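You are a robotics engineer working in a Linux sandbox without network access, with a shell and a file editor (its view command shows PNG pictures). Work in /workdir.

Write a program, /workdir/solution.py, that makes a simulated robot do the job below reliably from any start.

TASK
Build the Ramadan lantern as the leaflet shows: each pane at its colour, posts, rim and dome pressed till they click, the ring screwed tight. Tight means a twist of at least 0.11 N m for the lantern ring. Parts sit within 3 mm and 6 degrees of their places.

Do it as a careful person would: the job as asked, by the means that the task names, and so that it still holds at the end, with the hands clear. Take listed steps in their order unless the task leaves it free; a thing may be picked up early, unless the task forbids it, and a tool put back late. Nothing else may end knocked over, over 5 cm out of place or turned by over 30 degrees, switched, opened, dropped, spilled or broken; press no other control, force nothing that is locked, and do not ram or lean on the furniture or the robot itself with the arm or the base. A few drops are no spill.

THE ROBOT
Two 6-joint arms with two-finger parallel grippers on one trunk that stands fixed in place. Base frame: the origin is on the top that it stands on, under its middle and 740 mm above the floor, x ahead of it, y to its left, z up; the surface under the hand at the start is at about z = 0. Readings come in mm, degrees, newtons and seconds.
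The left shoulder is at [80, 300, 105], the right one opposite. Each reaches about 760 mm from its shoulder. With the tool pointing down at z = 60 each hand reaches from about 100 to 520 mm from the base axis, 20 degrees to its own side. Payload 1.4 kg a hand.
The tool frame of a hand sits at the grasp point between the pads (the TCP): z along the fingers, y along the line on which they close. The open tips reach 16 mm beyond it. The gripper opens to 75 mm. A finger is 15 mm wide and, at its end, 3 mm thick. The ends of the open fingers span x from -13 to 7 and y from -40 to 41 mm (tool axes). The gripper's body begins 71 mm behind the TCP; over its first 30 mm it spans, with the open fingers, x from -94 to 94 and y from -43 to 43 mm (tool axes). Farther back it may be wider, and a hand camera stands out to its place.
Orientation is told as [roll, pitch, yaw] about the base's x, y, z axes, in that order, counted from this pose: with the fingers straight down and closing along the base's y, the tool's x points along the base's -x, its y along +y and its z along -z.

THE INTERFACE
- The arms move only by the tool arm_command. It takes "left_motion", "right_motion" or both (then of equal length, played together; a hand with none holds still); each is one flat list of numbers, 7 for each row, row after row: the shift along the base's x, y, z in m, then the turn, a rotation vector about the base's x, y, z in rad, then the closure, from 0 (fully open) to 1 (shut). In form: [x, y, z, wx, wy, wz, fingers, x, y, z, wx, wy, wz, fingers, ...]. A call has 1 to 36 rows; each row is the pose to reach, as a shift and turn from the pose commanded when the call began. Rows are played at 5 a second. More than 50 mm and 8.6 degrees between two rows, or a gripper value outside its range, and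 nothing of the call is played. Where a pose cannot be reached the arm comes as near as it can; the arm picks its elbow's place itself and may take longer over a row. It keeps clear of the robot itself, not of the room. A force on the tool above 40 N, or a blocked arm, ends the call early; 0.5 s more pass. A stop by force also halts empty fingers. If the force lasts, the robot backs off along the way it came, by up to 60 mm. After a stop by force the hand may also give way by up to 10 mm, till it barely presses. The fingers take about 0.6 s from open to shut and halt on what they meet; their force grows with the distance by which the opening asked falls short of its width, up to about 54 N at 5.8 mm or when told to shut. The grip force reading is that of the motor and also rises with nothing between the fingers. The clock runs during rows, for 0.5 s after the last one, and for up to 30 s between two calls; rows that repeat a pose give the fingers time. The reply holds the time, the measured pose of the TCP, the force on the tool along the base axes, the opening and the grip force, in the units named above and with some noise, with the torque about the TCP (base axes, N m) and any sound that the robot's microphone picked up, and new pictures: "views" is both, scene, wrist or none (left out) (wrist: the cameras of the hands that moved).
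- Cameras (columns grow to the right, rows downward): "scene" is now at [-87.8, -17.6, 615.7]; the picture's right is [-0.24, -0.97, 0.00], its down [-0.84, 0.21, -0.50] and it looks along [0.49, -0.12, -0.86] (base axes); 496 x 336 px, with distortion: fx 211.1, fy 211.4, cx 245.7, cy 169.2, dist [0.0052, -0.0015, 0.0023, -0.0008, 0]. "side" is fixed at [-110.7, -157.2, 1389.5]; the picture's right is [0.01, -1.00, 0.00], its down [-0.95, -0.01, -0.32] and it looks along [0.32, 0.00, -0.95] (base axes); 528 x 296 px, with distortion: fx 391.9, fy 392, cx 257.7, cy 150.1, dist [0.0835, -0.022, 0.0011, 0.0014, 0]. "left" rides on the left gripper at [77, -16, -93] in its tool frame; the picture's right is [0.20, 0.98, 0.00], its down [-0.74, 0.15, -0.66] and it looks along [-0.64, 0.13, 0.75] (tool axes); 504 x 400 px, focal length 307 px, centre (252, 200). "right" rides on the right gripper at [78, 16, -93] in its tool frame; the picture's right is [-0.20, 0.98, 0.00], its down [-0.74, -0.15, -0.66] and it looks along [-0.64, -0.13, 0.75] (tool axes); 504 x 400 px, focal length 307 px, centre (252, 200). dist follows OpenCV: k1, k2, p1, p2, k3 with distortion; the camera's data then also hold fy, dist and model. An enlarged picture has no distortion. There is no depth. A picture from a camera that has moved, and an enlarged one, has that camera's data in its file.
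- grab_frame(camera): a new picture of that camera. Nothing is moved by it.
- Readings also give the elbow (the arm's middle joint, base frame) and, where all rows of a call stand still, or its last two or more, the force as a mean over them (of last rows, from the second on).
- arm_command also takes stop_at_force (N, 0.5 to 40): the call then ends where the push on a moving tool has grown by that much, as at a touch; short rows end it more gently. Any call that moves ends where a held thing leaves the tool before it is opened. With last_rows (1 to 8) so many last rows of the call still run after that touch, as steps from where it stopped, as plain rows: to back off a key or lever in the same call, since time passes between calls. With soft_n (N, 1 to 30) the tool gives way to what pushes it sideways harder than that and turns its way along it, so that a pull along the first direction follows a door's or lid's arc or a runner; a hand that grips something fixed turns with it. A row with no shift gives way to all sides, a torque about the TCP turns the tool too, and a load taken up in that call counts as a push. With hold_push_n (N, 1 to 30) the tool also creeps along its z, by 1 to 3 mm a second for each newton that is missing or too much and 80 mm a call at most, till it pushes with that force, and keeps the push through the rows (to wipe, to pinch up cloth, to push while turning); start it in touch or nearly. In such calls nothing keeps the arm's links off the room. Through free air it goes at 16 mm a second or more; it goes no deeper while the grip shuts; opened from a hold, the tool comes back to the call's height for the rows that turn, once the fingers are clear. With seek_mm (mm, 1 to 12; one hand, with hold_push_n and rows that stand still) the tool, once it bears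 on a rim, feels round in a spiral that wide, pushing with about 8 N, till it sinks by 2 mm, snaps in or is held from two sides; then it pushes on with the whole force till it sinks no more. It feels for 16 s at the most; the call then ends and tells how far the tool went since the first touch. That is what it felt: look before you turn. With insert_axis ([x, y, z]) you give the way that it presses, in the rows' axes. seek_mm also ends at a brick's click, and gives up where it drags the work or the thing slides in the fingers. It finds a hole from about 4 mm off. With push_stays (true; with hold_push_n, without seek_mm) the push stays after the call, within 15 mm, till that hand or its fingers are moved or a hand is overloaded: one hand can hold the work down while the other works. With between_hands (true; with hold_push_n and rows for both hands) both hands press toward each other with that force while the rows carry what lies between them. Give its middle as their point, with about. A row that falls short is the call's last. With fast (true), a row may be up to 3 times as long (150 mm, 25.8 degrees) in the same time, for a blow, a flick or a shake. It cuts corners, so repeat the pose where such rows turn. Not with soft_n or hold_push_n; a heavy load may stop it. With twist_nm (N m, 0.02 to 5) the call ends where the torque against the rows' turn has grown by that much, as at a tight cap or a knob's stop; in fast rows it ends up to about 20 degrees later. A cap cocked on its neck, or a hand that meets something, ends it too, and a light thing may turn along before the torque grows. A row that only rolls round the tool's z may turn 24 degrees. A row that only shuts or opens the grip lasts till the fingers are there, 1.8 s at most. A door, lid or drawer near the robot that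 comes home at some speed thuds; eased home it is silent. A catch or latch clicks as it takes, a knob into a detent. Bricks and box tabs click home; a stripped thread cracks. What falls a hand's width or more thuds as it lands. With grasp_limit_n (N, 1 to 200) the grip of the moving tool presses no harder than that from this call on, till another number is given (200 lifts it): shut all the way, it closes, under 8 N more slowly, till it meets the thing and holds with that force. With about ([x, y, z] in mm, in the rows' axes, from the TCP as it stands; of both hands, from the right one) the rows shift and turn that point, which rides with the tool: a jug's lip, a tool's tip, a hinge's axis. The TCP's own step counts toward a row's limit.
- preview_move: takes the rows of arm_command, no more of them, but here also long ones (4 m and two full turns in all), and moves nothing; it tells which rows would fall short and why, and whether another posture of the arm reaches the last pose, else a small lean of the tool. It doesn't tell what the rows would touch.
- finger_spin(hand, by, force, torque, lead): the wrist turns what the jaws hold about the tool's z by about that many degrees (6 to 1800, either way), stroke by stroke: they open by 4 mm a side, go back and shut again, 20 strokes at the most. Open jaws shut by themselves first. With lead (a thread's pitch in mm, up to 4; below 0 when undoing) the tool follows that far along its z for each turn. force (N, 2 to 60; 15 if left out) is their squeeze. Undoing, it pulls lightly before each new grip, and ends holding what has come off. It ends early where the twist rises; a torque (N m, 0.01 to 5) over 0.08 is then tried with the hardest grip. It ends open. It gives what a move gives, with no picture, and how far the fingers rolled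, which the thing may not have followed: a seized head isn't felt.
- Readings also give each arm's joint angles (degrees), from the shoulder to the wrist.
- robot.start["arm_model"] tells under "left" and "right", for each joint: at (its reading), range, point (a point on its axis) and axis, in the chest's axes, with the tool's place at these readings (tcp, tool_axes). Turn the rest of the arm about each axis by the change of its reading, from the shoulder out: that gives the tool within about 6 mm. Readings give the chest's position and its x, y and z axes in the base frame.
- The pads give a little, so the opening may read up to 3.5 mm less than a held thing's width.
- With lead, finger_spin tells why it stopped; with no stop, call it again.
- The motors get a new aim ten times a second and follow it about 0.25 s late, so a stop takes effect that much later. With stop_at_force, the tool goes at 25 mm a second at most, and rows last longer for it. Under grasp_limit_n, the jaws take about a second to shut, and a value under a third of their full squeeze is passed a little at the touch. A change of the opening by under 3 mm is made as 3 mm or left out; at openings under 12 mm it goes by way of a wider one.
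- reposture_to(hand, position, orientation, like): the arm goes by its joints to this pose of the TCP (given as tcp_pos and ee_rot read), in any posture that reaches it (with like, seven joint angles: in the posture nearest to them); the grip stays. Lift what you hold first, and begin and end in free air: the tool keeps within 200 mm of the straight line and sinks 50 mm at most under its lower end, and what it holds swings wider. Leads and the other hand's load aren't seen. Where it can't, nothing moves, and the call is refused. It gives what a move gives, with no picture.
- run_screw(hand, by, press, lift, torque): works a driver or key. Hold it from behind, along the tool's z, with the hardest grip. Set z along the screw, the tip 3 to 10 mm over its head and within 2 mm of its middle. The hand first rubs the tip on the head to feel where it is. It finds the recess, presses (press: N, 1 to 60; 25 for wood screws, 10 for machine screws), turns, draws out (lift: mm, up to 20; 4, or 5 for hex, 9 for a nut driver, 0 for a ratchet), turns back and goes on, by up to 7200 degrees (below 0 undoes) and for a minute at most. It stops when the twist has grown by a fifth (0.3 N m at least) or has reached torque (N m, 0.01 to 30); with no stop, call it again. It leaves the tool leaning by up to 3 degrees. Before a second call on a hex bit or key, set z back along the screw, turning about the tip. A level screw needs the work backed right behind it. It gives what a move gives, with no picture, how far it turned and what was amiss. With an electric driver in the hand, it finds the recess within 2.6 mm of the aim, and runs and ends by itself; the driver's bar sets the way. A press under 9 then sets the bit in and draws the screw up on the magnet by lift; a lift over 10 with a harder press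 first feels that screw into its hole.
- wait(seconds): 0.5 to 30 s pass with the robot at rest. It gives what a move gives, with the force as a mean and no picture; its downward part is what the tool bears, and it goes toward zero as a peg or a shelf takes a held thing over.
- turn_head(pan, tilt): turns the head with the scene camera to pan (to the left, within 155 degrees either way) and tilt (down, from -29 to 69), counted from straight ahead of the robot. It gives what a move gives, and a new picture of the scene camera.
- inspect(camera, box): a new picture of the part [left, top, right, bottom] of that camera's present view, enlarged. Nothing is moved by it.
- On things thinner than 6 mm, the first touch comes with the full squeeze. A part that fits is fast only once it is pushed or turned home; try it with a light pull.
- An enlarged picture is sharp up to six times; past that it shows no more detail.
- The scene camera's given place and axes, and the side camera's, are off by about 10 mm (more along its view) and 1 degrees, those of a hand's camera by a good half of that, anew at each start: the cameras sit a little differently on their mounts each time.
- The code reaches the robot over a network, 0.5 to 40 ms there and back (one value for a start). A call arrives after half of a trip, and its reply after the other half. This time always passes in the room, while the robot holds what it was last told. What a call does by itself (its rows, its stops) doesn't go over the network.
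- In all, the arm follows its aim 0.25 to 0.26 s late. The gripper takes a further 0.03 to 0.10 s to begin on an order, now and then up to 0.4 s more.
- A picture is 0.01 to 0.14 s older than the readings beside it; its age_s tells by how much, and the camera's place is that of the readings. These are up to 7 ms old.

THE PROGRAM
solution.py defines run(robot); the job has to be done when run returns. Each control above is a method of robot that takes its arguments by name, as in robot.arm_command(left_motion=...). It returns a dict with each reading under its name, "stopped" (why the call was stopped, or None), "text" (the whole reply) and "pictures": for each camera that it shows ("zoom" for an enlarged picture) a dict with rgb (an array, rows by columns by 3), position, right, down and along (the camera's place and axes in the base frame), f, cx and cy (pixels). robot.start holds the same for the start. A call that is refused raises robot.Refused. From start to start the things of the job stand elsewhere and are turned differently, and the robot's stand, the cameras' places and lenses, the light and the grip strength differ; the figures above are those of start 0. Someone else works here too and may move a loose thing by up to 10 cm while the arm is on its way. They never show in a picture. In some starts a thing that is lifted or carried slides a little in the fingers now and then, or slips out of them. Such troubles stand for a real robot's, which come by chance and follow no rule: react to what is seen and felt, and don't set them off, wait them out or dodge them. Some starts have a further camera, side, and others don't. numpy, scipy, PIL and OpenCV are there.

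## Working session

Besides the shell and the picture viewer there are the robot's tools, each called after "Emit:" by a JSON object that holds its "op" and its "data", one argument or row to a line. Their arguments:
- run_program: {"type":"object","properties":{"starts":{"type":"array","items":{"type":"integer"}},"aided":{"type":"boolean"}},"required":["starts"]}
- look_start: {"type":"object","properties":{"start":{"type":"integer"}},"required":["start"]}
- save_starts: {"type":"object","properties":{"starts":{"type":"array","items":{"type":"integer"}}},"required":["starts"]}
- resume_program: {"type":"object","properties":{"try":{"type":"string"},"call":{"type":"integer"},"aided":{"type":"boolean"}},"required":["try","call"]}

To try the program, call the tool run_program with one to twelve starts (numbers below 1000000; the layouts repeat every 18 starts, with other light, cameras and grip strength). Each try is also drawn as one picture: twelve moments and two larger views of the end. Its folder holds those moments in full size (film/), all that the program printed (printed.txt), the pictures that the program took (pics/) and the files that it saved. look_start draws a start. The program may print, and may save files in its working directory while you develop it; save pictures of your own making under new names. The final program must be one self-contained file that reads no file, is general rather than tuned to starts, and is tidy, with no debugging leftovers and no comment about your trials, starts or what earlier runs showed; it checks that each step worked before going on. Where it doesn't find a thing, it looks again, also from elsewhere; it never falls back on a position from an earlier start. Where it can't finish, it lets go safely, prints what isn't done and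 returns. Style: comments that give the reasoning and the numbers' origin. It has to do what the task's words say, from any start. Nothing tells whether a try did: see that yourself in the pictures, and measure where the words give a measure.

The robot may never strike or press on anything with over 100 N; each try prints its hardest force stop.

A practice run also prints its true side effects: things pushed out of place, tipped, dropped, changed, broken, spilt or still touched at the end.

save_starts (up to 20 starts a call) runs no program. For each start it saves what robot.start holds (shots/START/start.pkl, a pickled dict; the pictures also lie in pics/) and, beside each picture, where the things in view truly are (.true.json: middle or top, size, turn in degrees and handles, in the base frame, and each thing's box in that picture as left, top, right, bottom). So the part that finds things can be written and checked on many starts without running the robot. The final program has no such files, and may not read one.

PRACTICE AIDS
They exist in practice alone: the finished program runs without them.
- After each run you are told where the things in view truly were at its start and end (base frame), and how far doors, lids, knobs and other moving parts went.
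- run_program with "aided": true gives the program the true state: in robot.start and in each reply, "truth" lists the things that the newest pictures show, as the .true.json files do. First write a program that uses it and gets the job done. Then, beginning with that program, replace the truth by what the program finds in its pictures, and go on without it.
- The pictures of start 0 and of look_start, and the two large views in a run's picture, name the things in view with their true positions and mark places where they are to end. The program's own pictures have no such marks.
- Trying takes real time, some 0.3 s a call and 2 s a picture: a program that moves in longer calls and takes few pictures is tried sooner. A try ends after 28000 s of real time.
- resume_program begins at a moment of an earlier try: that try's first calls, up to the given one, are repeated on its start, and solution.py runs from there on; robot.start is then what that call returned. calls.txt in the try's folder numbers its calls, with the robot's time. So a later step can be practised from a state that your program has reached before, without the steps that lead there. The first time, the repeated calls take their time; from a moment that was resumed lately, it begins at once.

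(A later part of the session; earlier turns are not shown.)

Emit:
{"op": "run_program", "data": {
  "starts": [55,56,58,59,61,62,64,65,66,67,68,70],
  "aided": true
}}

```text
start 55: the program ran to its end; ended at 77 s after 86 calls; force stops 0; side effects: none; picture: runs/041_start55/film.png
truly, at the start (base frame, mm): lantern base middle [302.0, -129.0, 19.0], turned 74.0 degrees; lantern candle middle [433.0, 89.0, 29.0], turned 12.0 degrees; red pane middle [449.0, 343.0, 56.0], turned 2.0 degrees; green pane middle [452.0, 263.0, 56.0], turned 2.0 degrees; blue pane middle [455.0, 183.0, 56.0], turned 2.0 degrees; red pane middle [450.0, 303.0, 56.0], turned 2.0 degrees; green pane middle [453.0, 223.0, 56.0], turned 2.0 degrees; blue pane middle [457.0, 143.0, 56.0], turned 2.0 degrees; lantern crown middle [249.0, -297.0, 6.0], turned 169.0 degrees; lantern post middle [453.0, 40.0, 54.0], turned -90.0 degrees; lantern post middle [453.0, 0.0, 54.0], turned -90.0 degrees; lantern post middle [453.0, -40.0, 54.0], turned -90.0 degrees; lantern post middle [453.0, -80.0, 54.0], turned -90.0 degrees; lantern post middle [453.0, -120.0, 54.0], turned -90.0 degrees; lantern post middle [453.0, -160.0, 54.0], turned -90.0 degrees; lantern rim middle [288.0, 89.0, 8.0], turned -101.0 degrees
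truly, at the end (base frame, mm): lantern base middle [302.0, -129.0, 19.0], turned 74.0 degrees; lantern candle middle [433.0, 89.0, 29.0], turned 12.0 degrees; red pane middle [449.0, 343.0, 56.0], turned 2.0 degrees; green pane middle [452.0, 263.0, 56.0], turned 2.0 degrees; blue pane middle [455.0, 183.0, 56.0], turned 2.0 degrees; red pane middle [450.0, 303.0, 56.0], turned 2.0 degrees; green pane middle [453.0, 223.0, 56.0], turned 2.0 degrees; blue pane middle [457.0, 143.0, 56.0], turned 2.0 degrees; lantern crown middle [249.0, -297.0, 6.0], turned 169.0 degrees; lantern post middle [453.0, 40.0, 54.0], turned -90.0 degrees; lantern post middle [453.0, 0.0, 54.0], turned -90.0 degrees; lantern post middle [453.0, -40.0, 54.0], turned -90.0 degrees; lantern post middle [453.0, -80.0, 54.0], turned -90.0 degrees; lantern post middle [453.0, -120.0, 54.0], turned -90.0 degrees; lantern post middle [453.0, -160.0, 54.0], turned -90.0 degrees; lantern rim middle [288.0, 89.0, 8.0], turned -101.0 degrees
base: the left hand cannot be calibrated
base: the left hand cannot be calibrated
base: the left hand cannot be calibrated
base: the left hand cannot be calibrated
base: the left hand cannot be calibrated
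GAVE UP no success with the base in 5 tries
real 253 sim 71 calls 86 arm 80 pics 120

start 56: the program ran to its end; ended at 1593 s after 1009 calls; force stops 0; side effects: none; picture: runs/041_start56/film.png
truly, at the start (base frame, mm): lantern base middle [262.0, -160.0, 19.0], turned 87.0 degrees; lantern candle middle [375.0, 224.0, 29.0], turned 178.0 degrees; red pane middle [477.0, 298.0, 56.0], turned -3.0 degrees; green pane middle [473.0, 218.0, 56.0], turned -3.0 degrees; blue pane middle [469.0, 138.0, 56.0], turned -3.0 degrees; red pane middle [475.0, 258.0, 56.0], turned -3.0 degrees; green pane middle [471.0, 178.0, 56.0], turned -3.0 degrees; blue pane middle [467.0, 98.0, 56.0], turned -3.0 degrees; lantern crown middle [373.0, -533.0, 6.0], turned 126.0 degrees; lantern post middle [453.0, 40.0, 54.0], turned -90.0 degrees; lantern post middle [453.0, 0.0, 54.0], turned -90.0 degrees; lantern post middle [453.0, -40.0, 54.0], turned -90.0 degrees; lantern post middle [453.0, -80.0, 54.0], turned -90.0 degrees; lantern post middle [453.0, -120.0, 54.0], turned -90.0 degrees; lantern post middle [453.0, -160.0, 54.0], turned -90.0 degrees; lantern rim middle [278.0, 38.0, 8.0], turned -92.0 degrees
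truly, at the end (base frame, mm): lantern base middle [183.0, 11.0, 19.0], turned 111.0 degrees; lantern candle middle [183.0, 11.0, 45.0], turned -173.0 degrees; red pane middle [138.0, -7.0, 67.0], turned -69.0 degrees; green pane middle [190.0, 56.0, 67.0], turned -9.0 degrees; blue pane middle [144.0, 43.0, 67.0], turned -129.0 degrees; red pane middle [226.0, 27.0, 67.0], turned -69.0 degrees; green pane middle [177.0, -37.0, 67.0], turned -9.0 degrees; blue pane middle [221.0, -20.0, 67.0], turned -129.0 degrees; lantern crown middle [183.0, 11.0, 208.0], turned -152.0 degrees; lantern post middle [163.0, 63.0, 79.0], turned -85.0 degrees; lantern post middle [128.0, 19.0, 79.0], turned -40.0 degrees; lantern post middle [218.0, 54.0, 79.0], turned -69.0 degrees; lantern post middle [149.0, -33.0, 79.0], turned 21.0 degrees; lantern post middle [239.0, 2.0, 79.0], turned 3.0 degrees; lantern post middle [204.0, -41.0, 79.0], turned -129.0 degrees; lantern rim middle [183.0, 11.0, 128.0], turned -129.0 degrees
base: the right hand cannot be calibrated
BUILT
real 6297 sim 1593 calls 1009 arm 5314 pics 769

start 58: the program ran to its end; ended at 76 s after 81 calls; force stops 0; side effects: none; picture: runs/041_start58/film.png
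truly, at the start (base frame, mm): lantern base middle [313.0, -123.0, 19.0], turned 115.0 degrees; lantern candle middle [408.0, 395.0, 29.0], turned -99.0 degrees; red pane middle [474.0, 304.0, 56.0], turned 2.0 degrees; green pane middle [477.0, 224.0, 56.0], turned 2.0 degrees; blue pane middle [480.0, 145.0, 56.0], turned 2.0 degrees; red pane middle [476.0, 264.0, 56.0], turned 2.0 degrees; green pane middle [478.0, 185.0, 56.0], turned 2.0 degrees; blue pane middle [481.0, 105.0, 56.0], turned 2.0 degrees; lantern crown middle [336.0, -607.0, 6.0], turned -35.0 degrees; lantern post middle [453.0, 40.0, 54.0], turned -90.0 degrees; lantern post middle [453.0, 0.0, 54.0], turned -90.0 degrees; lantern post middle [453.0, -40.0, 54.0], turned -90.0 degrees; lantern post middle [453.0, -80.0, 54.0], turned -90.0 degrees; lantern post middle [453.0, -120.0, 54.0], turned -90.0 degrees; lantern post middle [453.0, -160.0, 54.0], turned -90.0 degrees; lantern rim middle [219.0, 78.0, 8.0], turned 111.0 degrees
truly, at the end (base frame, mm): lantern base middle [313.0, -123.0, 19.0], turned 115.0 degrees; lantern candle middle [408.0, 395.0, 29.0], turned -99.0 degrees; red pane middle [474.0, 304.0, 56.0], turned 2.0 degrees; green pane middle [477.0, 224.0, 56.0], turned 2.0 degrees; blue pane middle [480.0, 145.0, 56.0], turned 2.0 degrees; red pane middle [476.0, 264.0, 56.0], turned 2.0 degrees; green pane middle [478.0, 185.0, 56.0], turned 2.0 degrees; blue pane middle [481.0, 105.0, 56.0], turned 2.0 degrees; lantern crown middle [336.0, -607.0, 6.0], turned -35.0 degrees; lantern post middle [453.0, 40.0, 54.0], turned -90.0 degrees; lantern post middle [453.0, 0.0, 54.0], turned -90.0 degrees; lantern post middle [453.0, -40.0, 54.0], turned -90.0 degrees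; lantern post middle [453.0, -80.0, 54.0], turned -90.0 degrees; lantern post middle [453.0, -120.0, 54.0], turned -90.0 degrees; lantern post middle [453.0, -160.0, 54.0], turned -90.0 degrees; lantern rim middle [219.0, 78.0, 8.0], turned 111.0 degrees
base: the left hand cannot be calibrated
base: the left hand cannot be calibrated
base: the left hand cannot be calibrated
base: the left hand cannot be calibrated
base: the left hand cannot be calibrated
GAVE UP no success with the base in 5 tries
real 246 sim 70 calls 81 arm 78 pics 112

start 59: the program ran to its end; ended at 79 s after 81 calls; force stops 0; side effects: none; picture: runs/041_start59/film.png
truly, at the start (base frame, mm): lantern base middle [271.0, -156.0, 19.0], turned -176.0 degrees; lantern candle middle [120.0, -113.0, 29.0], turned 83.0 degrees; red pane middle [454.0, 340.0, 56.0], turned 1.0 degrees; green pane middle [455.0, 260.0, 56.0], turned 1.0 degrees; blue pane middle [457.0, 180.0, 56.0], turned 1.0 degrees; red pane middle [454.0, 300.0, 56.0], turned 1.0 degrees; green pane middle [456.0, 220.0, 56.0], turned 1.0 degrees; blue pane middle [457.0, 140.0, 56.0], turned 1.0 degrees; lantern crown middle [268.0, -445.0, 6.0], turned -149.0 degrees; lantern post middle [453.0, 40.0, 54.0], turned -90.0 degrees; lantern post middle [453.0, 0.0, 54.0], turned -90.0 degrees; lantern post middle [453.0, -40.0, 54.0], turned -90.0 degrees; lantern post middle [453.0, -80.0, 54.0], turned -90.0 degrees; lantern post middle [453.0, -120.0, 54.0], turned -90.0 degrees; lantern post middle [453.0, -160.0, 54.0], turned -90.0 degrees; lantern rim middle [329.0, 20.0, 8.0], turned -88.0 degrees
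truly, at the end (base frame, mm): lantern base middle [271.0, -156.0, 19.0], turned -176.0 degrees; lantern candle middle [120.0, -113.0, 29.0], turned 83.0 degrees; red pane middle [454.0, 340.0, 56.0], turned 1.0 degrees; green pane middle [455.0, 260.0, 56.0], turned 1.0 degrees; blue pane middle [457.0, 180.0, 56.0], turned 1.0 degrees; red pane middle [454.0, 300.0, 56.0], turned 1.0 degrees; green pane middle [456.0, 220.0, 56.0], turned 1.0 degrees; blue pane middle [457.0, 140.0, 56.0], turned 1.0 degrees; lantern crown middle [268.0, -445.0, 6.0], turned -149.0 degrees; lantern post middle [453.0, 40.0, 54.0], turned -90.0 degrees; lantern post middle [453.0, 0.0, 54.0], turned -90.0 degrees; lantern post middle [453.0, -40.0, 54.0], turned -90.0 degrees; lantern post middle [453.0, -80.0, 54.0], turned -90.0 degrees; lantern post middle [453.0, -120.0, 54.0], turned -90.0 degrees; lantern post middle [453.0, -160.0, 54.0], turned -90.0 degrees; lantern rim middle [329.0, 20.0, 8.0], turned -88.0 degrees
base: the left hand cannot be calibrated
base: the left hand cannot be calibrated
base: the left hand cannot be calibrated
base: the left hand cannot be calibrated
base: the left hand cannot be calibrated
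GAVE UP no success with the base in 5 tries
real 264 sim 73 calls 81 arm 86 pics 120

start 61: the program ran to its end; ended at 78 s after 81 calls; force stops 0; side effects: none; picture: runs/041_start61/film.png
truly, at the start (base frame, mm): lantern base middle [240.0, -121.0, 19.0], turned -20.0 degrees; lantern candle middle [514.0, 118.0, 29.0], turned -102.0 degrees; red pane middle [448.0, 348.0, 56.0], turned 0.0 degrees; green pane middle [448.0, 268.0, 56.0], turned 0.0 degrees; blue pane middle [448.0, 188.0, 56.0], turned 0.0 degrees; red pane middle [448.0, 308.0, 56.0], turned 0.0 degrees; green pane middle [448.0, 228.0, 56.0], turned 0.0 degrees; blue pane middle [448.0, 148.0, 56.0], turned 0.0 degrees; lantern crown middle [359.0, -493.0, 6.0], turned 47.0 degrees; lantern post middle [453.0, 40.0, 54.0], turned -90.0 degrees; lantern post middle [453.0, 0.0, 54.0], turned -90.0 degrees; lantern post middle [453.0, -40.0, 54.0], turned -90.0 degrees; lantern post middle [453.0, -80.0, 54.0], turned -90.0 degrees; lantern post middle [453.0, -120.0, 54.0], turned -90.0 degrees; lantern post middle [453.0, -160.0, 54.0], turned -90.0 degrees; lantern rim middle [326.0, 75.0, 8.0], turned -81.0 degrees
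truly, at the end (base frame, mm): lantern base middle [240.0, -121.0, 19.0], turned -20.0 degrees; lantern candle middle [514.0, 118.0, 29.0], turned -102.0 degrees; red pane middle [448.0, 348.0, 56.0], turned 0.0 degrees; green pane middle [448.0, 268.0, 56.0], turned 0.0 degrees; blue pane middle [448.0, 188.0, 56.0], turned 0.0 degrees; red pane middle [448.0, 308.0, 56.0], turned 0.0 degrees; green pane middle [448.0, 228.0, 56.0], turned 0.0 degrees; blue pane middle [448.0, 148.0, 56.0], turned 0.0 degrees; lantern crown middle [359.0, -493.0, 6.0], turned 47.0 degrees; lantern post middle [453.0, 40.0, 54.0], turned -90.0 degrees; lantern post middle [453.0, 0.0, 54.0], turned -90.0 degrees; lantern post middle [453.0, -40.0, 54.0], turned -90.0 degrees; lantern post middle [453.0, -80.0, 54.0], turned -90.0 degrees; lantern post middle [453.0, -120.0, 54.0], turned -90.0 degrees; lantern post middle [453.0, -160.0, 54.0], turned -90.0 degrees; lantern rim middle [326.0, 75.0, 8.0], turned -81.0 degrees
base: the left hand cannot be calibrated
base: the left hand cannot be calibrated
base: the left hand cannot be calibrated
base: the left hand cannot be calibrated
base: the left hand cannot be calibrated
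GAVE UP no success with the base in 5 tries
real 262 sim 72 calls 81 arm 85 pics 119

start 62: the program ran to its end; ended at 1441 s after 967 calls; force stops 0; side effects: none; picture: runs/041_start62/film.png
truly, at the start (base frame, mm): lantern base middle [333.0, -105.0, 19.0], turned -90.0 degrees; lantern candle middle [404.0, 435.0, 29.0], turned 116.0 degrees; red pane middle [453.0, 343.0, 56.0], turned 0.0 degrees; green pane middle [453.0, 263.0, 56.0], turned 0.0 degrees; blue pane middle [453.0, 183.0, 56.0], turned 0.0 degrees; red pane middle [453.0, 303.0, 56.0], turned 0.0 degrees; green pane middle [453.0, 223.0, 56.0], turned 0.0 degrees; blue pane middle [453.0, 143.0, 56.0], turned 0.0 degrees; lantern crown middle [308.0, -540.0, 6.0], turned -146.0 degrees; lantern post middle [453.0, 90.0, 54.0], turned -90.0 degrees; lantern post middle [453.0, 50.0, 54.0], turned -90.0 degrees; lantern post middle [453.0, 10.0, 54.0], turned -90.0 degrees; lantern post middle [453.0, -30.0, 54.0], turned -90.0 degrees; lantern post middle [453.0, -70.0, 54.0], turned -90.0 degrees; lantern post middle [453.0, -110.0, 54.0], turned -90.0 degrees; lantern rim middle [299.0, 162.0, 8.0], turned -133.0 degrees
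truly, at the end (base frame, mm): lantern base middle [204.0, 16.0, 19.0], turned -61.0 degrees; lantern candle middle [204.0, 16.0, 45.0], turned 55.0 degrees; red pane middle [162.0, -8.0, 67.0], turned -61.0 degrees; green pane middle [205.0, 64.0, 67.0], turned -1.0 degrees; blue pane middle [163.0, 41.0, 67.0], turned -121.0 degrees; red pane middle [247.0, 39.0, 67.0], turned -61.0 degrees; green pane middle [203.0, -33.0, 67.0], turned -1.0 degrees; blue pane middle [246.0, -9.0, 67.0], turned -121.0 degrees; lantern crown middle [204.0, 16.0, 208.0], turned -52.0 degrees; lantern post middle [177.0, 65.0, 79.0], turned -137.0 degrees; lantern post middle [233.0, 64.0, 79.0], turned -105.0 degrees; lantern post middle [148.0, 17.0, 79.0], turned -61.0 degrees; lantern post middle [260.0, 15.0, 79.0], turned -36.0 degrees; lantern post middle [175.0, -32.0, 79.0], turned -62.0 degrees; lantern post middle [231.0, -33.0, 79.0], turned -106.0 degrees; lantern rim middle [204.0, 16.0, 128.0], turned 178.0 degrees
green pane: the green pane finds no way into its place
BUILT
real 6033 sim 1441 calls 967 arm 5320 pics 568

start 64: the program ran to its end; ended at 1612 s after 1172 calls; force stops 1, the hardest at 40 N; side effects: none; picture: runs/041_start64/film.png
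truly, at the start (base frame, mm): lantern base middle [247.0, -101.0, 19.0], turned 174.0 degrees; lantern candle middle [515.0, 198.0, 29.0], turned 5.0 degrees; red pane middle [434.0, 369.0, 56.0], turned 5.0 degrees; green pane middle [442.0, 290.0, 56.0], turned 5.0 degrees; blue pane middle [450.0, 210.0, 56.0], turned 5.0 degrees; red pane middle [438.0, 330.0, 56.0], turned 5.0 degrees; green pane middle [446.0, 250.0, 56.0], turned 5.0 degrees; blue pane middle [453.0, 170.0, 56.0], turned 5.0 degrees; lantern crown middle [324.0, -412.0, 6.0], turned -75.0 degrees; lantern post middle [451.0, 91.0, 54.0], turned -91.0 degrees; lantern post middle [450.0, 51.0, 54.0], turned -91.0 degrees; lantern post middle [449.0, 11.0, 54.0], turned -91.0 degrees; lantern post middle [448.0, -29.0, 54.0], turned -91.0 degrees; lantern post middle [447.0, -69.0, 54.0], turned -91.0 degrees; lantern post middle [446.0, -109.0, 54.0], turned -91.0 degrees; lantern rim middle [279.0, 132.0, 8.0], turned 151.0 degrees
truly, at the end (base frame, mm): lantern base middle [198.0, -8.0, 19.0], turned 176.0 degrees; lantern candle middle [515.0, 198.0, 29.0], turned 5.0 degrees; red pane middle [201.0, 37.0, 67.0], turned -4.0 degrees; green pane middle [239.0, -35.0, 67.0], turned -124.0 degrees; blue pane middle [241.0, 14.0, 67.0], turned -64.0 degrees; red pane middle [195.0, -54.0, 67.0], turned -4.0 degrees; green pane middle [157.0, 19.0, 67.0], turned -123.0 degrees; blue pane middle [154.0, -30.0, 67.0], turned -63.0 degrees; lantern crown middle [198.0, -9.0, 208.0], turned -10.0 degrees; lantern post middle [173.0, 42.0, 79.0], turned -126.0 degrees; lantern post middle [229.0, 38.0, 79.0], turned -105.0 degrees; lantern post middle [142.0, -5.0, 79.0], turned -154.0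 degrees; lantern post middle [254.0, -12.0, 79.0], turned -36.0 degrees; lantern post middle [167.0, -55.0, 79.0], turned -49.0 degrees; lantern post middle [223.0, -58.0, 79.0], turned -108.0 degrees; lantern rim middle [198.0, -8.0, 128.0], turned 117.0 degrees
base: the right hand cannot be calibrated
base: the fingers missed the base
pane rack: no hand can take the candle
pane rack: no hand can take the candle
candle: no success with the pane rack in 2 tries
pane rack: no hand can take the candle
pane rack: no hand can take the candle
candle: no success with the pane rack in 2 tries
pane rack: no hand can take the candle
pane rack: no hand can take the candle
candle: no success with the pane rack in 2 tries
pane rack: no hand can take the candle
pane rack: no hand can take the candle
candle: no success with the pane rack in 2 tries
pane rack: no hand can take the candle
pane rack: no hand can take the candle
candle: no success with the pane rack in 2 tries
SKIPPED candle
post: the left arm fell short: stopped in row 6 (left hand): the force on the tool passed its limit at 40 N (the readings are from after the stop); the commanded pose is now the measured one
BUILT
real 6494 sim 1612 calls 1172 arm 5657 pics 632

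start 65: the program ran to its end; ended at 1272 s after 966 calls; force stops 0; side effects: none; picture: runs/041_start65/film.png
truly, at the start (base frame, mm): lantern base middle [290.0, -122.0, 19.0], turned -9.0 degrees; lantern candle middle [357.0, 276.0, 29.0], turned -131.0 degrees; red pane middle [449.0, 298.0, 56.0], turned 2.0 degrees; green pane middle [451.0, 218.0, 56.0], turned 2.0 degrees; blue pane middle [453.0, 138.0, 56.0], turned 2.0 degrees; red pane middle [450.0, 258.0, 56.0], turned 2.0 degrees; green pane middle [452.0, 178.0, 56.0], turned 2.0 degrees; blue pane middle [455.0, 98.0, 56.0], turned 2.0 degrees; lantern crown middle [332.0, -314.0, 6.0], turned 132.0 degrees; lantern post middle [453.0, 40.0, 54.0], turned -90.0 degrees; lantern post middle [453.0, 0.0, 54.0], turned -90.0 degrees; lantern post middle [453.0, -40.0, 54.0], turned -90.0 degrees; lantern post middle [453.0, -80.0, 54.0], turned -90.0 degrees; lantern post middle [453.0, -120.0, 54.0], turned -90.0 degrees; lantern post middle [453.0, -160.0, 54.0], turned -90.0 degrees; lantern rim middle [266.0, 87.0, 8.0], turned -120.0 degrees
truly, at the end (base frame, mm): lantern base middle [225.0, 26.0, 19.0], turned 1.0 degrees; lantern candle middle [225.0, 26.0, 45.0], turned 109.0 degrees; red pane middle [225.0, 77.0, 67.0], turned 1.0 degrees; green pane middle [180.0, 51.0, 67.0], turned -119.0 degrees; blue pane middle [183.0, 1.0, 67.0], turned -59.0 degrees; red pane middle [226.0, -23.0, 67.0], turned 1.0 degrees; green pane middle [267.0, 2.0, 67.0], turned -119.0 degrees; blue pane middle [265.0, 49.0, 67.0], turned -59.0 degrees; lantern crown middle [332.0, -314.0, 6.0], turned 132.0 degrees; lantern post middle [197.0, 74.0, 79.0], turned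 -105.0 degrees; lantern post middle [169.0, 25.0, 79.0], turned -45.0 degrees; lantern post middle [253.0, 75.0, 79.0], turned -59.0 degrees; lantern post middle [198.0, -23.0, 79.0], turned -60.0 degrees; lantern post middle [281.0, 26.0, 79.0], turned -13.0 degrees; lantern post middle [254.0, -22.0, 79.0], turned -89.0 degrees; lantern rim middle [225.0, 26.0, 128.0], turned -120.0 degrees
post: the fingers missed the post
post: the fingers missed the post
post: the post finds no way into its place
rim: the right arm fell short: stopped in row 6 (right hand): the held thing left the tool; the commanded pose is now the measured one
crown: no hand can take the crown
crown: no hand can take the crown
crown: no hand can take the crown
crown: no hand can take the crown
crown: no hand can take the crown
GAVE UP no success with the crown in 5 tries
real 4534 sim 1272 calls 966 arm 3849 pics 554

start 66: the program ran to its end; ended at 1545 s after 1017 calls; force stops 0; side effects: none; picture: runs/041_start66/film.png
truly, at the start (base frame, mm): lantern base middle [335.0, -110.0, 19.0], turned -87.0 degrees; lantern candle middle [337.0, 400.0, 29.0], turned -149.0 degrees; red pane middle [461.0, 346.0, 56.0], turned 10.0 degrees; green pane middle [475.0, 268.0, 56.0], turned 10.0 degrees; blue pane middle [488.0, 189.0, 56.0], turned 10.0 degrees; red pane middle [468.0, 307.0, 56.0], turned 10.0 degrees; green pane middle [481.0, 228.0, 56.0], turned 10.0 degrees; blue pane middle [495.0, 149.0, 56.0], turned 10.0 degrees; lantern crown middle [174.0, -211.0, 6.0], turned -109.0 degrees; lantern post middle [452.0, 92.0, 54.0], turned -92.0 degrees; lantern post middle [451.0, 52.0, 54.0], turned -92.0 degrees; lantern post middle [449.0, 12.0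, 54.0], turned -92.0 degrees; lantern post middle [448.0, -28.0, 54.0], turned -92.0 degrees; lantern post middle [447.0, -68.0, 54.0], turned -92.0 degrees; lantern post middle [445.0, -108.0, 54.0], turned -92.0 degrees; lantern rim middle [295.0, 138.0, 8.0], turned 111.0 degrees
truly, at the end (base frame, mm): lantern base middle [189.0, 1.0, 19.0], turned -70.0 degrees; lantern candle middle [189.0, 1.0, 45.0], turned 142.0 degrees; red pane middle [237.0, 18.0, 67.0], turned -70.0 degrees; green pane middle [197.0, 49.0, 67.0], turned -10.0 degrees; blue pane middle [226.0, -30.0, 67.0], turned -130.0 degrees; red pane middle [146.0, -15.0, 67.0], turned -70.0 degrees; green pane middle [180.0, -46.0, 67.0], turned -10.0 degrees; blue pane middle [154.0, 31.0, 67.0], turned -130.0 degrees; lantern crown middle [189.0, 1.0, 208.0], turned -38.0 degrees; lantern post middle [170.0, 54.0, 79.0], turned -142.0 degrees; lantern post middle [225.0, 44.0, 79.0], turned -115.0 degrees; lantern post middle [134.0, 11.0, 79.0], turned -57.0 degrees; lantern post middle [244.0, -9.0, 79.0], turned -71.0 degrees; lantern post middle [153.0, -42.0, 79.0], turned -72.0 degrees; lantern post middle [208.0, -51.0, 79.0], turned -114.0 degrees; lantern rim middle [189.0, 1.0, 128.0], turned 110.0 degrees
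post: the post is not seen in the hand
post: the left arm cannot follow a straight line there
ring: the right arm fell short: out of reach
BUILT
real 6428 sim 1545 calls 1017 arm 5722 pics 548

start 67: the program ran to its end; ended at 1047 s after 854 calls; force stops 0; side effects: fl post1 is still touched; picture: runs/041_start67/film.png
truly, at the start (base frame, mm): lantern base middle [186.0, -69.0, 19.0], turned 11.0 degrees; lantern candle middle [310.0, -28.0, 29.0], turned 124.0 degrees; red pane middle [392.0, 357.0, 56.0], turned -9.0 degrees; green pane middle [379.0, 278.0, 56.0], turned -9.0 degrees; blue pane middle [367.0, 199.0, 56.0], turned -9.0 degrees; red pane middle [385.0, 318.0, 56.0], turned -9.0 degrees; green pane middle [373.0, 239.0, 56.0], turned -9.0 degrees; blue pane middle [360.0, 160.0, 56.0], turned -9.0 degrees; lantern crown middle [310.0, -143.0, 6.0], turned -81.0 degrees; lantern post middle [450.0, 91.0, 54.0], turned -94.0 degrees; lantern post middle [447.0, 51.0, 54.0], turned -94.0 degrees; lantern post middle [444.0, 11.0, 54.0], turned -94.0 degrees; lantern post middle [442.0, -29.0, 54.0], turned -94.0 degrees; lantern post middle [439.0, -69.0, 54.0], turned -94.0 degrees; lantern post middle [437.0, -109.0, 54.0], turned -94.0 degrees; lantern rim middle [221.0, 149.0, 8.0], turned -86.0 degrees
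truly, at the end (base frame, mm): lantern base middle [180.0, -19.0, 19.0], turned -3.0 degrees; lantern candle middle [180.0, -19.0, 45.0], turned -26.0 degrees; red pane middle [183.0, 27.0, 67.0], turned -3.0 degrees; green pane middle [140.0, 8.0, 67.0], turned -123.0 degrees; blue pane middle [134.0, -42.0, 67.0], turned -63.0 degrees; red pane middle [177.0, -70.0, 67.0], turned -3.0 degrees; green pane middle [219.0, -44.0, 67.0], turned -123.0 degrees; blue pane middle [221.0, 2.0, 67.0], turned -63.0 degrees; lantern crown middle [310.0, -143.0, 6.0], turned -81.0 degrees; lantern post middle [449.0, 91.0, 54.0], turned -94.0 degrees; lantern post middle [251.0, 293.0, 375.0], turned -81.0 degrees; lantern post middle [124.0, -16.0, 79.0], turned -19.0 degrees; lantern post middle [236.0, -22.0, 79.0], turned -170.0 degrees; lantern post middle [149.0, -66.0, 79.0], turned -124.0 degrees; lantern post middle [205.0, -69.0, 79.0], turned -80.0 degrees; lantern rim middle [221.0, 149.0, 8.0], turned -86.0 degrees
base: the leaflet is not seen
post: the post finds no way into its place
post: the post finds no way into its place
post: the left arm cannot follow a straight line there
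post: the post cannot be brought to its place as it is held
post: the post cannot be brought to its place as it is held
GAVE UP no success with the post in 5 tries
real 4197 sim 1047 calls 854 arm 3549 pics 510

start 68: the program ran to its end; ended at 1057 s after 774 calls; force stops 0; side effects: none; picture: runs/041_start68/film.png
truly, at the start (base frame, mm): lantern base middle [289.0, -129.0, 19.0], turned -33.0 degrees; lantern candle middle [265.0, 252.0, 29.0], turned -8.0 degrees; red pane middle [460.0, 327.0, 56.0], turned 6.0 degrees; green pane middle [468.0, 247.0, 56.0], turned 6.0 degrees; blue pane middle [476.0, 167.0, 56.0], turned 6.0 degrees; red pane middle [464.0, 287.0, 56.0], turned 6.0 degrees; green pane middle [472.0, 207.0, 56.0], turned 6.0 degrees; blue pane middle [480.0, 128.0, 56.0], turned 6.0 degrees; lantern crown middle [329.0, -506.0, 6.0], turned -92.0 degrees; lantern post middle [453.0, 40.0, 54.0], turned -90.0 degrees; lantern post middle [453.0, 0.0, 54.0], turned -90.0 degrees; lantern post middle [453.0, -40.0, 54.0], turned -90.0 degrees; lantern post middle [453.0, -80.0, 54.0], turned -90.0 degrees; lantern post middle [453.0, -120.0, 54.0], turned -90.0 degrees; lantern post middle [453.0, -160.0, 54.0], turned -90.0 degrees; lantern rim middle [272.0, 106.0, 8.0], turned -155.0 degrees
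truly, at the end (base frame, mm): lantern base middle [210.0, 31.0, 19.0], turned -58.0 degrees; lantern candle middle [210.0, 31.0, 45.0], turned -58.0 degrees; red pane middle [252.0, 57.0, 67.0], turned -58.0 degrees; green pane middle [209.0, 80.0, 67.0], turned 2.0 degrees; blue pane middle [169.0, 53.0, 67.0], turned -118.0 degrees; red pane middle [169.0, 6.0, 67.0], turned -58.0 degrees; green pane middle [211.0, -14.0, 67.0], turned 2.0 degrees; blue pane middle [250.0, 10.0, 67.0], turned -118.0 degrees; lantern crown middle [329.0, -506.0, 6.0], turned -92.0 degrees; lantern post middle [180.0, 79.0, 79.0], turned -116.0 degrees; lantern post middle [236.0, 81.0, 79.0], turned -102.0 degrees; lantern post middle [154.0, 30.0, 79.0], turned -45.0 degrees; lantern post middle [266.0, 33.0, 79.0], turned -44.0 degrees; lantern post middle [184.0, -18.0, 79.0], turned 31.0 degrees; lantern rim middle [210.0, 31.0, 128.0], turned -178.0 degrees; lantern dome middle [224.0, -309.0, 49.0], turned -91.0 degrees
rim: the rim is not seen in its place
rim: the base is nowhere to be seen
CRASH recover:1824 < persist:1860 < persist:2443 < build:2355 < main:2460 < runcall:113 ValueError('matmul: Input operand 0 does not have enough dimensions (has 0, gufunc core with signature (n?,k),(k,m?)->(n?,m?) requires 1)')
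real 3874 sim 1056 calls 774 arm 3238 pics 503

start 70: the program ran to its end; ended at 88 s after 117 calls; force stops 0; side effects: none; picture: runs/041_start70/film.png
truly, at the start (base frame, mm): lantern base middle [330.0, -135.0, 19.0], turned -90.0 degrees; lantern candle middle [284.0, 222.0, 29.0], turned 12.0 degrees; red pane middle [459.0, 322.0, 56.0], turned -2.0 degrees; green pane middle [456.0, 242.0, 56.0], turned -2.0 degrees; blue pane middle [453.0, 162.0, 56.0], turned -2.0 degrees; red pane middle [458.0, 282.0, 56.0], turned -2.0 degrees; green pane middle [455.0, 202.0, 56.0], turned -2.0 degrees; blue pane middle [451.0, 122.0, 56.0], turned -2.0 degrees; lantern crown middle [286.0, -419.0, 6.0], turned -9.0 degrees; lantern post middle [451.0, 41.0, 54.0], turned -91.0 degrees; lantern post middle [450.0, 1.0, 54.0], turned -91.0 degrees; lantern post middle [449.0, -39.0, 54.0], turned -91.0 degrees; lantern post middle [449.0, -79.0, 54.0], turned -91.0 degrees; lantern post middle [448.0, -119.0, 54.0], turned -91.0 degrees; lantern post middle [448.0, -159.0, 54.0], turned -91.0 degrees; lantern rim middle [257.0, 70.0, 8.0], turned 175.0 degrees
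truly, at the end (base frame, mm): lantern base middle [330.0, -135.0, 19.0], turned -90.0 degrees; lantern candle middle [284.0, 222.0, 29.0], turned 12.0 degrees; red pane middle [459.0, 322.0, 56.0], turned -2.0 degrees; green pane middle [456.0, 242.0, 56.0], turned -2.0 degrees; blue pane middle [453.0, 162.0, 56.0], turned -2.0 degrees; red pane middle [458.0, 282.0, 56.0], turned -2.0 degrees; green pane middle [455.0, 202.0, 56.0], turned -2.0 degrees; blue pane middle [451.0, 122.0, 56.0], turned -2.0 degrees; lantern crown middle [286.0, -419.0, 6.0], turned -9.0 degrees; lantern post middle [451.0, 41.0, 54.0], turned -91.0 degrees; lantern post middle [450.0, 1.0, 54.0], turned -91.0 degrees; lantern post middle [449.0, -39.0, 54.0], turned -91.0 degrees; lantern post middle [449.0, -79.0, 54.0], turned -91.0 degrees; lantern post middle [448.0, -119.0, 54.0], turned -91.0 degrees; lantern post middle [448.0, -159.0, 54.0], turned -91.0 degrees; lantern rim middle [257.0, 70.0, 8.0], turned 175.0 degrees
base: the left hand cannot be calibrated
base: the left hand cannot be calibrated
base: the left hand cannot be calibrated
base: the left hand cannot be calibrated
base: the left hand cannot be calibrated
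GAVE UP no success with the base in 5 tries
real 305 sim 83 calls 117 arm 83 pics 160
```

```bash
cd /workdir; for s in 55 58 70; do head -24 runs/041_start$s/log.txt | cut -c1-190; echo; done
```

```text
c2 ===== survey_room base 0 3.90 
c15 see scene leaflet [441.8 -479.3 -18.1 -0.8 -0.6 -1.7] [18.1 -15.1 -18.1 -0.8 -0.5 -2.4] 0.74 150 #1@15
c15 candidate leaflet 0.45 0.74 150 
c16 see scene leaflet [428 -582 -2.5 0.5 2.1 178.6] [-3.7 5.1 -2.5 0.5 2.1 -0.2] 0.37 74 #2@16
c16 candidate leaflet 0.26 0.37 74 
c16 wall 0.00 546.00 43.05 
c16 wall 90.00 412.00 67.37 
c16 wall -91.00 704.00 10.10 
c17 see scene base [308.1 -138.6 -7.2 0.6 0.3 133.9] [-4.7 -1.2 -7.2 0.6 0.3 0.2] 0.97 333 #3@17
c17 candidate base 0.61 0.97 333 
c18 see scene base [307.9 -138.5 -6.8 0.6 0.1 133.9] [-4.1 -1.8 -6.8 0.6 0.1 -0.] 0.95 268 #4@18
c18 TROUBLE base the left hand cannot be calibrated calibrate_arm:1189 < calibrate:1204 < survey_room:2298 < guarded:2437 
c18 ===== survey_room base 1 12.10 
c20 see right base [306 -119.2 3.6 -1.5 0.3 135.6] [11.2 -13.9 3.6 -1.5 0.3 1.7] 0.92 357 #5@20
c32 see scene leaflet [439.3 -478.6 -15.1 -1.1 -1.3 -2.] [15.7 -14.3 -15.1 -1.2 -1.2 -2.6] 0.73 147 #6@32
c32 candidate leaflet 0.44 0.73 147 
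c33 see scene leaflet [428 -579.5 -2.3 0.1 2.2 178.9] [-3.5 2.6 -2.3 0.1 2.2 0.1] 0.49 99 #7@33
c33 candidate leaflet 0.26 0.49 99 
c33 wall 0.00 546.00 42.75 
c33 wall 90.00 412.00 68.39 
c33 wall -91.00 704.00 10.49 
c34 see scene base [308.1 -138.6 -7.2 0.6 0.3 133.9] [-4.7 -1.1 -7.2 0.6 0.3 0.2] 0.97 334 #8@34
c34 candidate base 0.61 0.97 334 
c35 see scene base [307.9 -138.5 -6.8 0.6 0.1 133.9] [-4.1 -1.8 -6.8 0.6 0.1 0.] 0.95 269 #9@35

c2 ===== survey_room base 0 3.90 
c15 see scene leaflet [415.5 -423.7 -5.7 -0.3 -0.2 -0.7] [0.4 -9.6 -5.7 -0.3 -0.2 1.9] 1.00 204 #1@15
c15 candidate leaflet 0.47 1.00 204 
c15 wall -1.00 534.00 39.20 
c15 wall 90.00 412.00 61.42 
c15 wall -91.00 706.00 17.40 
c16 see scene base [303.6 -136.8 -6.1 0.2 -0.2 174.5] [-3.6 0.4 -6.1 0.2 -0.2 -0.4] 0.99 335 #2@16
c16 candidate base 0.60 0.99 335 
c17 see scene base [303.5 -136.7 -6 0.2 -0.3 174.5] [-3.7 1 -6 0.2 -0.3 0.] 1.00 277 #3@17
c17 TROUBLE base the left hand cannot be calibrated calibrate_arm:1189 < calibrate:1204 < survey_room:2298 < guarded:2437 
c17 ===== survey_room base 1 12.10 
c19 see right base [300.8 -143.8 -19.4 3.5 -2.2 177.4] [-1.8 8.3 -19.4 3.6 -2.1 3.] 0.95 330 #4@19
c31 see scene leaflet [415.5 -423.7 -5.7 -0.3 -0.2 -0.7] [0.4 -9.6 -5.7 -0.3 -0.2 1.9] 1.00 205 #5@31
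c31 candidate leaflet 0.48 1.00 205 
c31 wall -1.00 534.00 37.32 
c31 wall 90.00 412.00 60.98 
c31 wall -91.00 706.00 16.69 
c32 see scene base [303.5 -136.7 -6.1 0.2 -0.2 174.5] [-3.6 0.4 -6.1 0.2 -0.2 -0.4] 0.99 334 #6@32
c32 candidate base 0.60 0.99 334 
c33 see scene base [303.5 -136.7 -5.9 0.2 -0.3 174.5] [-3.7 1 -5.9 0.2 -0.3 0.] 1.00 277 #7@33
c33 TROUBLE base the left hand cannot be calibrated calibrate_arm:1189 < calibrate:1204 < survey_room:2298 < guarded:2437 
c33 ===== survey_room base 2 26.70 
c35 see right base [301 -143.9 -19.3 3.6 -2.1 177.3] [-2 8.5 -19.3 3.7 -2 2.9] 0.95 329 #8@35
c47 see scene leaflet [415.5 -423.7 -5.7 -0.3 -0.2 -0.7] [0.4 -9.6 -5.7 -0.3 -0.2 1.9] 1.00 204 #9@47

c2 ===== survey_room base 0 3.90 
c15 see scene leaflet [418.2 -415.2 -1.1 -0.5 -0.6 0.1] [3 -8.6 -1.1 -0.5 -0.6 2.1] 1.00 202 #1@15
c15 candidate leaflet 0.46 1.00 202 
c15 wall 0.00 536.00 37.52 
c15 wall 91.00 414.00 62.25 
c15 wall -91.00 704.00 9.13 
c16 see scene base [320.4 -141.7 -3.6 0.5 -0.1 -149.9] [0.5 1.7 -3.6 0.5 -0.1 -0.6] 0.99 349 #2@16
c16 candidate base 0.62 0.99 349 
c17 see scene base [320.4 -141.6 -3.5 0.4 -0.2 -149.9] [-1.6 1.9 -3.5 0.4 -0.2 -0.] 0.99 312 #3@17
c17 TROUBLE base the left hand cannot be calibrated calibrate_arm:1189 < calibrate:1204 < survey_room:2298 < guarded:2437 
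c17 ===== survey_room base 1 12.10 
c19 see right base [324.6 -132.2 3.3 0.5 0.8 -149.8] [-9.9 -4.2 3.3 0.5 0.8 0.1] 0.25 89 #4@19
c29 see scene base [320.4 -141.7 -3.6 0.5 -0.1 -149.9] [0.5 1.7 -3.6 0.5 -0.1 -0.6] 0.99 349 #5@29
c29 candidate base 0.62 0.99 349 
c40 see scene leaflet [418.3 -415.2 -1.1 -0.5 -0.6 0.1] [3.1 -8.6 -1.1 -0.5 -0.6 2.2] 1.00 202 #6@40
c40 candidate leaflet 0.46 1.00 202 
c40 wall 0.00 536.00 38.46 
c40 wall 91.00 414.00 61.33 
c40 wall -91.00 704.00 8.20 
c41 see scene base [320.4 -141.7 -3.6 0.5 -0.1 -149.9] [0.5 1.7 -3.6 0.5 -0.1 -0.6] 0.99 348 #7@41
c41 candidate base 0.62 0.99 348 
c42 see scene base [320.4 -141.6 -3.5 0.3 -0.2 -149.9] [-1.6 1.9 -3.5 0.3 -0.2 -0.] 0.99 312 #8@42
c42 TROUBLE base the left hand cannot be calibrated calibrate_arm:1189 < calibrate:1204 < survey_room:2298 < guarded:2437 
c42 ===== survey_room base 2 30.30 
```

```bash
cd /workdir; for s in 56 64; do grep -n "calib\|TROUBLE base\|=====.* base\|site\|slide\|closed\|at grasp\|drag" runs/041_start$s/log.txt | head -44 | cut -c1-200 | awk -F: '$1<110' | cut -d: -f2-; echo; done
```

```text
c2 ===== survey_room base 0 3.90 
c20 calib left [-51.1 5.2 82.8 73.4 -21.2 -13.1] 0.97 291 [255.3 -152.2 27.9] #4@20
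c23 calib left [-70.3 31.6 52.4 81.4 6 65.9] 0.91 335 [257.4 -160.8 27.6] #5@23
c25 calib left [-62.7 32.2 52.6 81.6 -7.1 -60.3] 0.89 329 [257.2 -160.6 27.7] #6@25
c27 calib left [-77.6 0.7 98.4 51.3 12.4 9.5] 0.95 431 [259.3 -160.9 27.4] #7@27
c29 calib left [-66.6 35.3 49.1 79.7 -1.4 -9.2] 0.92 380 [259.5 -160.4 27.4] #8@29
c29 TROUBLE base the right hand cannot be calibrated calibrate_arm:1189 < calibrate:1204 < survey_room:2298 < guarded:2437 
c29 ===== survey_room base 1 47.70 
c46 calib left [-51.2 8.8 76.9 74.4 -21 -15.] 0.93 375 [258 -160.6 27.4] #12@46
c48 calib left [-84.3 15.9 80.2 62.1 23.8 76.8] 0.92 397 [259 -164.4 27.4] #13@48
c50 calib left [-30.2 28.5 69.1 83.9 -44.1 -91.1] 0.88 399 [257.6 -162.6 27.5] #14@50
c52 calib left [-59.2 39.2 46 80.8 -11.6 43.2] 0.99 391 [257.1 -162.6 27.6] #15@52
c54 calib left [-35 -9.3 116.7 46 -39.1 -49.2] 0.97 405 [257.1 -162.5 27.5] #16@54
c57 calib right [36 -21.1 111.3 77.2 2.6 0.7] 0.98 338 [264.5 -159.4 28.4] #17@57
c59 calib right [73.5 -29.7 118.2 81.7 -27 -100.1] 0.93 319 [268.5 -157.6 28.9] #18@59
c61 calib right [8 -43.6 121.5 80.5 17.1 83.] 0.96 322 [268.1 -156.8 28.8] #19@61
c63 calib right [52.1 -52.6 124.9 77.2 -9.1 -42.6] 0.92 381 [266.5 -157.2 28.6] #20@63
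c65 calib right [38.2 -24.3 116 74.4 -0.3 48.1] 0.95 398 [266.8 -157.1 28.6] #21@65
c65 calibrated [2.2 0.2 2.3 1.5 5 3 4.9 3.2 4.4 2.4 5.5 3.8 3.6 3.2] [8.3 -6.4 10.2 0.7 0.1 -0.7] [1.6 -0.2 -0.2 1.7 -0.8 2.3] [-0.25 -0.49 -0.4 -1.14 1.28 -0.57] 
c65 ===== survey_table base 0 122.90 
c88 ===== set_base base 0 135.70 
c94 site [190 10 0 0 0 54.1] [266.8 -157.1 0 0 0 28.6] 
c102 at grasp [-0.64 1.03 -0.25 0.17 -0.1 -0.4] 
c103 closed 2.20 58.90 
c110 slide base right 25.49 [266.8 -157.1 0 0 0 28.6] [190 10 0 0 0 54.1] 
c118 at grasp [0.11 0.43 -0.09 -0.38 -0.11 0.08] 
c119 closed 52.70 59.10 
c119 drag [267.6 -158.1 -1.5 0.3 0.1 28.6] 185.18 5.00 0.00 52.70 [-0.6 1.2 3.] 
c120 drag [257.8 -135.2 3.2 -1.1 -0.7 30.3] 160.25 7.77 0.24 49.70 [1.7 -6.9 0.7] 
c121 drag [243.5 -109 2.4 0.3 -0.1 34.6] 130.43 10.20 0.16 49.40 [3.2 -8.4 0.7] 
c122 drag [226.3 -75.1 2.1 1.5 -0.4 38.8] 92.52 8.73 0.14 49.10 [2.5 -7.8 3.8] 
c123 drag [213 -45.1 2.4 0.4 -0.6 43.2] 59.71 9.35 0.15 49.40 [3.5 -7.5 0.4] 
c124 drag [198.4 -11.9 2.1 1.1 -0.8 48.8] 23.46 9.51 0.06 49.40 [2.8 -7.1 0.7] 
c125 drag [188.5 16.1 1.9 0.6 -1.4 54.2] 6.24 12.85 -0.11 49.40 [2.2 -8.2 -0.1] 
c134 calib left [-45.4 -5.9 95.6 83.9 -20.4 -0.8] 0.95 389 [185.3 12.6 53.6] #47@134
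c136 calib left [-28 5.3 113.3 71.6 -47.4 -107.3] 0.96 358 [185.2 12.7 53.6] #48@136

c2 ===== survey_room base 0 3.90 
c20 calib left [-50 -4.4 93.3 76.4 -22.7 -22.6] 0.92 276 [240 -101.5 175.4] #4@20
c22 calib left [-67.6 18 74.2 74.3 5.4 63.7] 0.94 335 [243.8 -96.6 174.5] #5@22
c24 calib left [-60.6 6.2 74.2 82.4 -2.6 -69.2] 0.93 306 [244.4 -97.3 174.6] #6@24
c26 calib left [-82.2 1.5 94.6 65.4 19.2 -0.2] 0.92 379 [244.4 -98.7 174.5] #7@26
c28 calib left [-68.7 27.3 59.4 84.1 3.3 -24.7] 0.92 410 [244.7 -97.4 174.5] #8@28
c28 TROUBLE base the right hand cannot be calibrated calibrate_arm:1189 < calibrate:1204 < survey_room:2298 < guarded:2437 
c28 ===== survey_room base 1 42.00 
c45 calib left [-47.9 -4.3 90.8 74.4 -20 -16.2] 0.92 388 [239.8 -101.4 -64.6] #12@45
c47 calib left [-83.3 19.5 69.7 80.7 22 80.6] 0.98 421 [242.5 -97.2 -65.2] #13@47
c49 calib left [-21.5 18.6 83.5 86 -44.1 -102.1] 0.90 387 [241.7 -95.7 -65.3] #14@49
c51 calib left [-72.8 -19.6 115 51.6 5.5 38.3] 0.95 377 [241.1 -95.1 -65.2] #15@51
c53 calib left [-22.6 -35.9 130.6 58 -39.8 -62.] 0.87 361 [242.8 -97.1 -65.4] #16@53
c56 calib right [20.4 -30.5 114.9 80.6 23.5 12.9] 0.95 308 [243.6 -97.4 -65.4] #17@56
c58 calib right [94.8 -36.9 123.9 79.9 -31.8 -86.2] 0.92 308 [243.7 -97.9 -65.3] #18@58
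c60 calib right [72.9 -16.1 111 76 -20.1 -21.6] 0.96 348 [243.8 -98.1 -65.3] #19@60
c62 calib right [26.5 -40.2 120.9 76.1 15.4 78.8] 0.99 404 [244.4 -98 -65.2] #20@62
c64 calib right [63.2 -21 109.8 78.5 -10.9 40.1] 0.92 376 [244.5 -98 -65.2] #21@64
c64 calibrated [1.8 0.1 1.7 3.4 5.6 12.9 5.5 4.1 1.8 3.4 4 3.4 2 2.7] [-2.9 -7 -1 1.9 -0.3 0.9] [1.3 1 -0.1 2.6 -1.2 -5.9] [-0.6 0.4 -0.3 1.2 0.8 2.6] 
c64 ===== survey_table base 0 107.10 
c87 ===== set_base base 0 117.60 
c93 site [190 -10 0 0 0 -67.2] [244.5 -98 0 0 0 -65.2] 
c93 slide base left 25.82 [244.5 -98 0 0 0 -65.2] [190 -10 0 0 0 -67.2] 
c101 at grasp [-5.5 0.2 8 -0.1 -0.8 0.] 
c102 closed 0.00 29.80 
c104 TROUBLE base the fingers missed the base take:1536 < slide:1929 < set_base:2019 < guarded:2437 
c104 ===== set_base base 1 142.20 
c113 site [190 -10 0 0 0 -67.2] [243.6 -100.1 -0.5 -0.4 -0.2 -65.4] 
c113 slide base left 25.82 [243.6 -100.1 -0.5 -0.4 -0.2 -65.4] [190 -10 0 0 0 -67.2] 
c122 at grasp [-0.73 1.2 -1.51 -0.41 -0.29 0.07] 
c123 closed 52.40 49.90 
c123 drag [241.9 -97.5 1.4 -0.2 -0.3 -65.7] 101.69 5.00 0.00 52.40 [1.5 -2.2 -1.5] 
c124 drag [231.3 -83.7 3.2 -0.4 -2.7 -64.9] 84.45 2.92 -0.29 50.80 [5 -7.2 -0.2] 
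c125 drag [226.2 -76 4.1 -0.4 -4.2 -65.3] 75.28 7.42 -0.16 50.00 [5.6 -7.4 0.6] 
c126 drag [211.8 -50.2 4.5 -0.4 -0.5 -66.2] 45.74 5.66 -0.20 49.60 [6.4 -8.4 1.9] 
c127 drag [202.4 -34 5.7 -0 -2.6 -67.1] 27.06 5.76 -0.15 49.40 [5 -7.3 2.3] 
c128 drag [194.8 -20.3 5.7 -0 -2.6 -67.3] 11.42 6.67 -0.10 49.60 [5.5 -7.2 2.] 
c129 drag [194.2 -19.9 5.2 -0 -2.4 -67.4] 10.73 6.76 -0.06 49.60 [5.3 -8 4.3] 
c130 drag [194.2 -18.7 5.7 -0 -2.1 -67.] 9.68 7.30 -0.05 49.60 [3.3 -6.7 3.9] 
c131 drag [192.9 -17.9 5.6 -0.1 -2 -67.2] 8.40 7.46 -0.07 49.60 [3.9 -9.5 4.6] 
```

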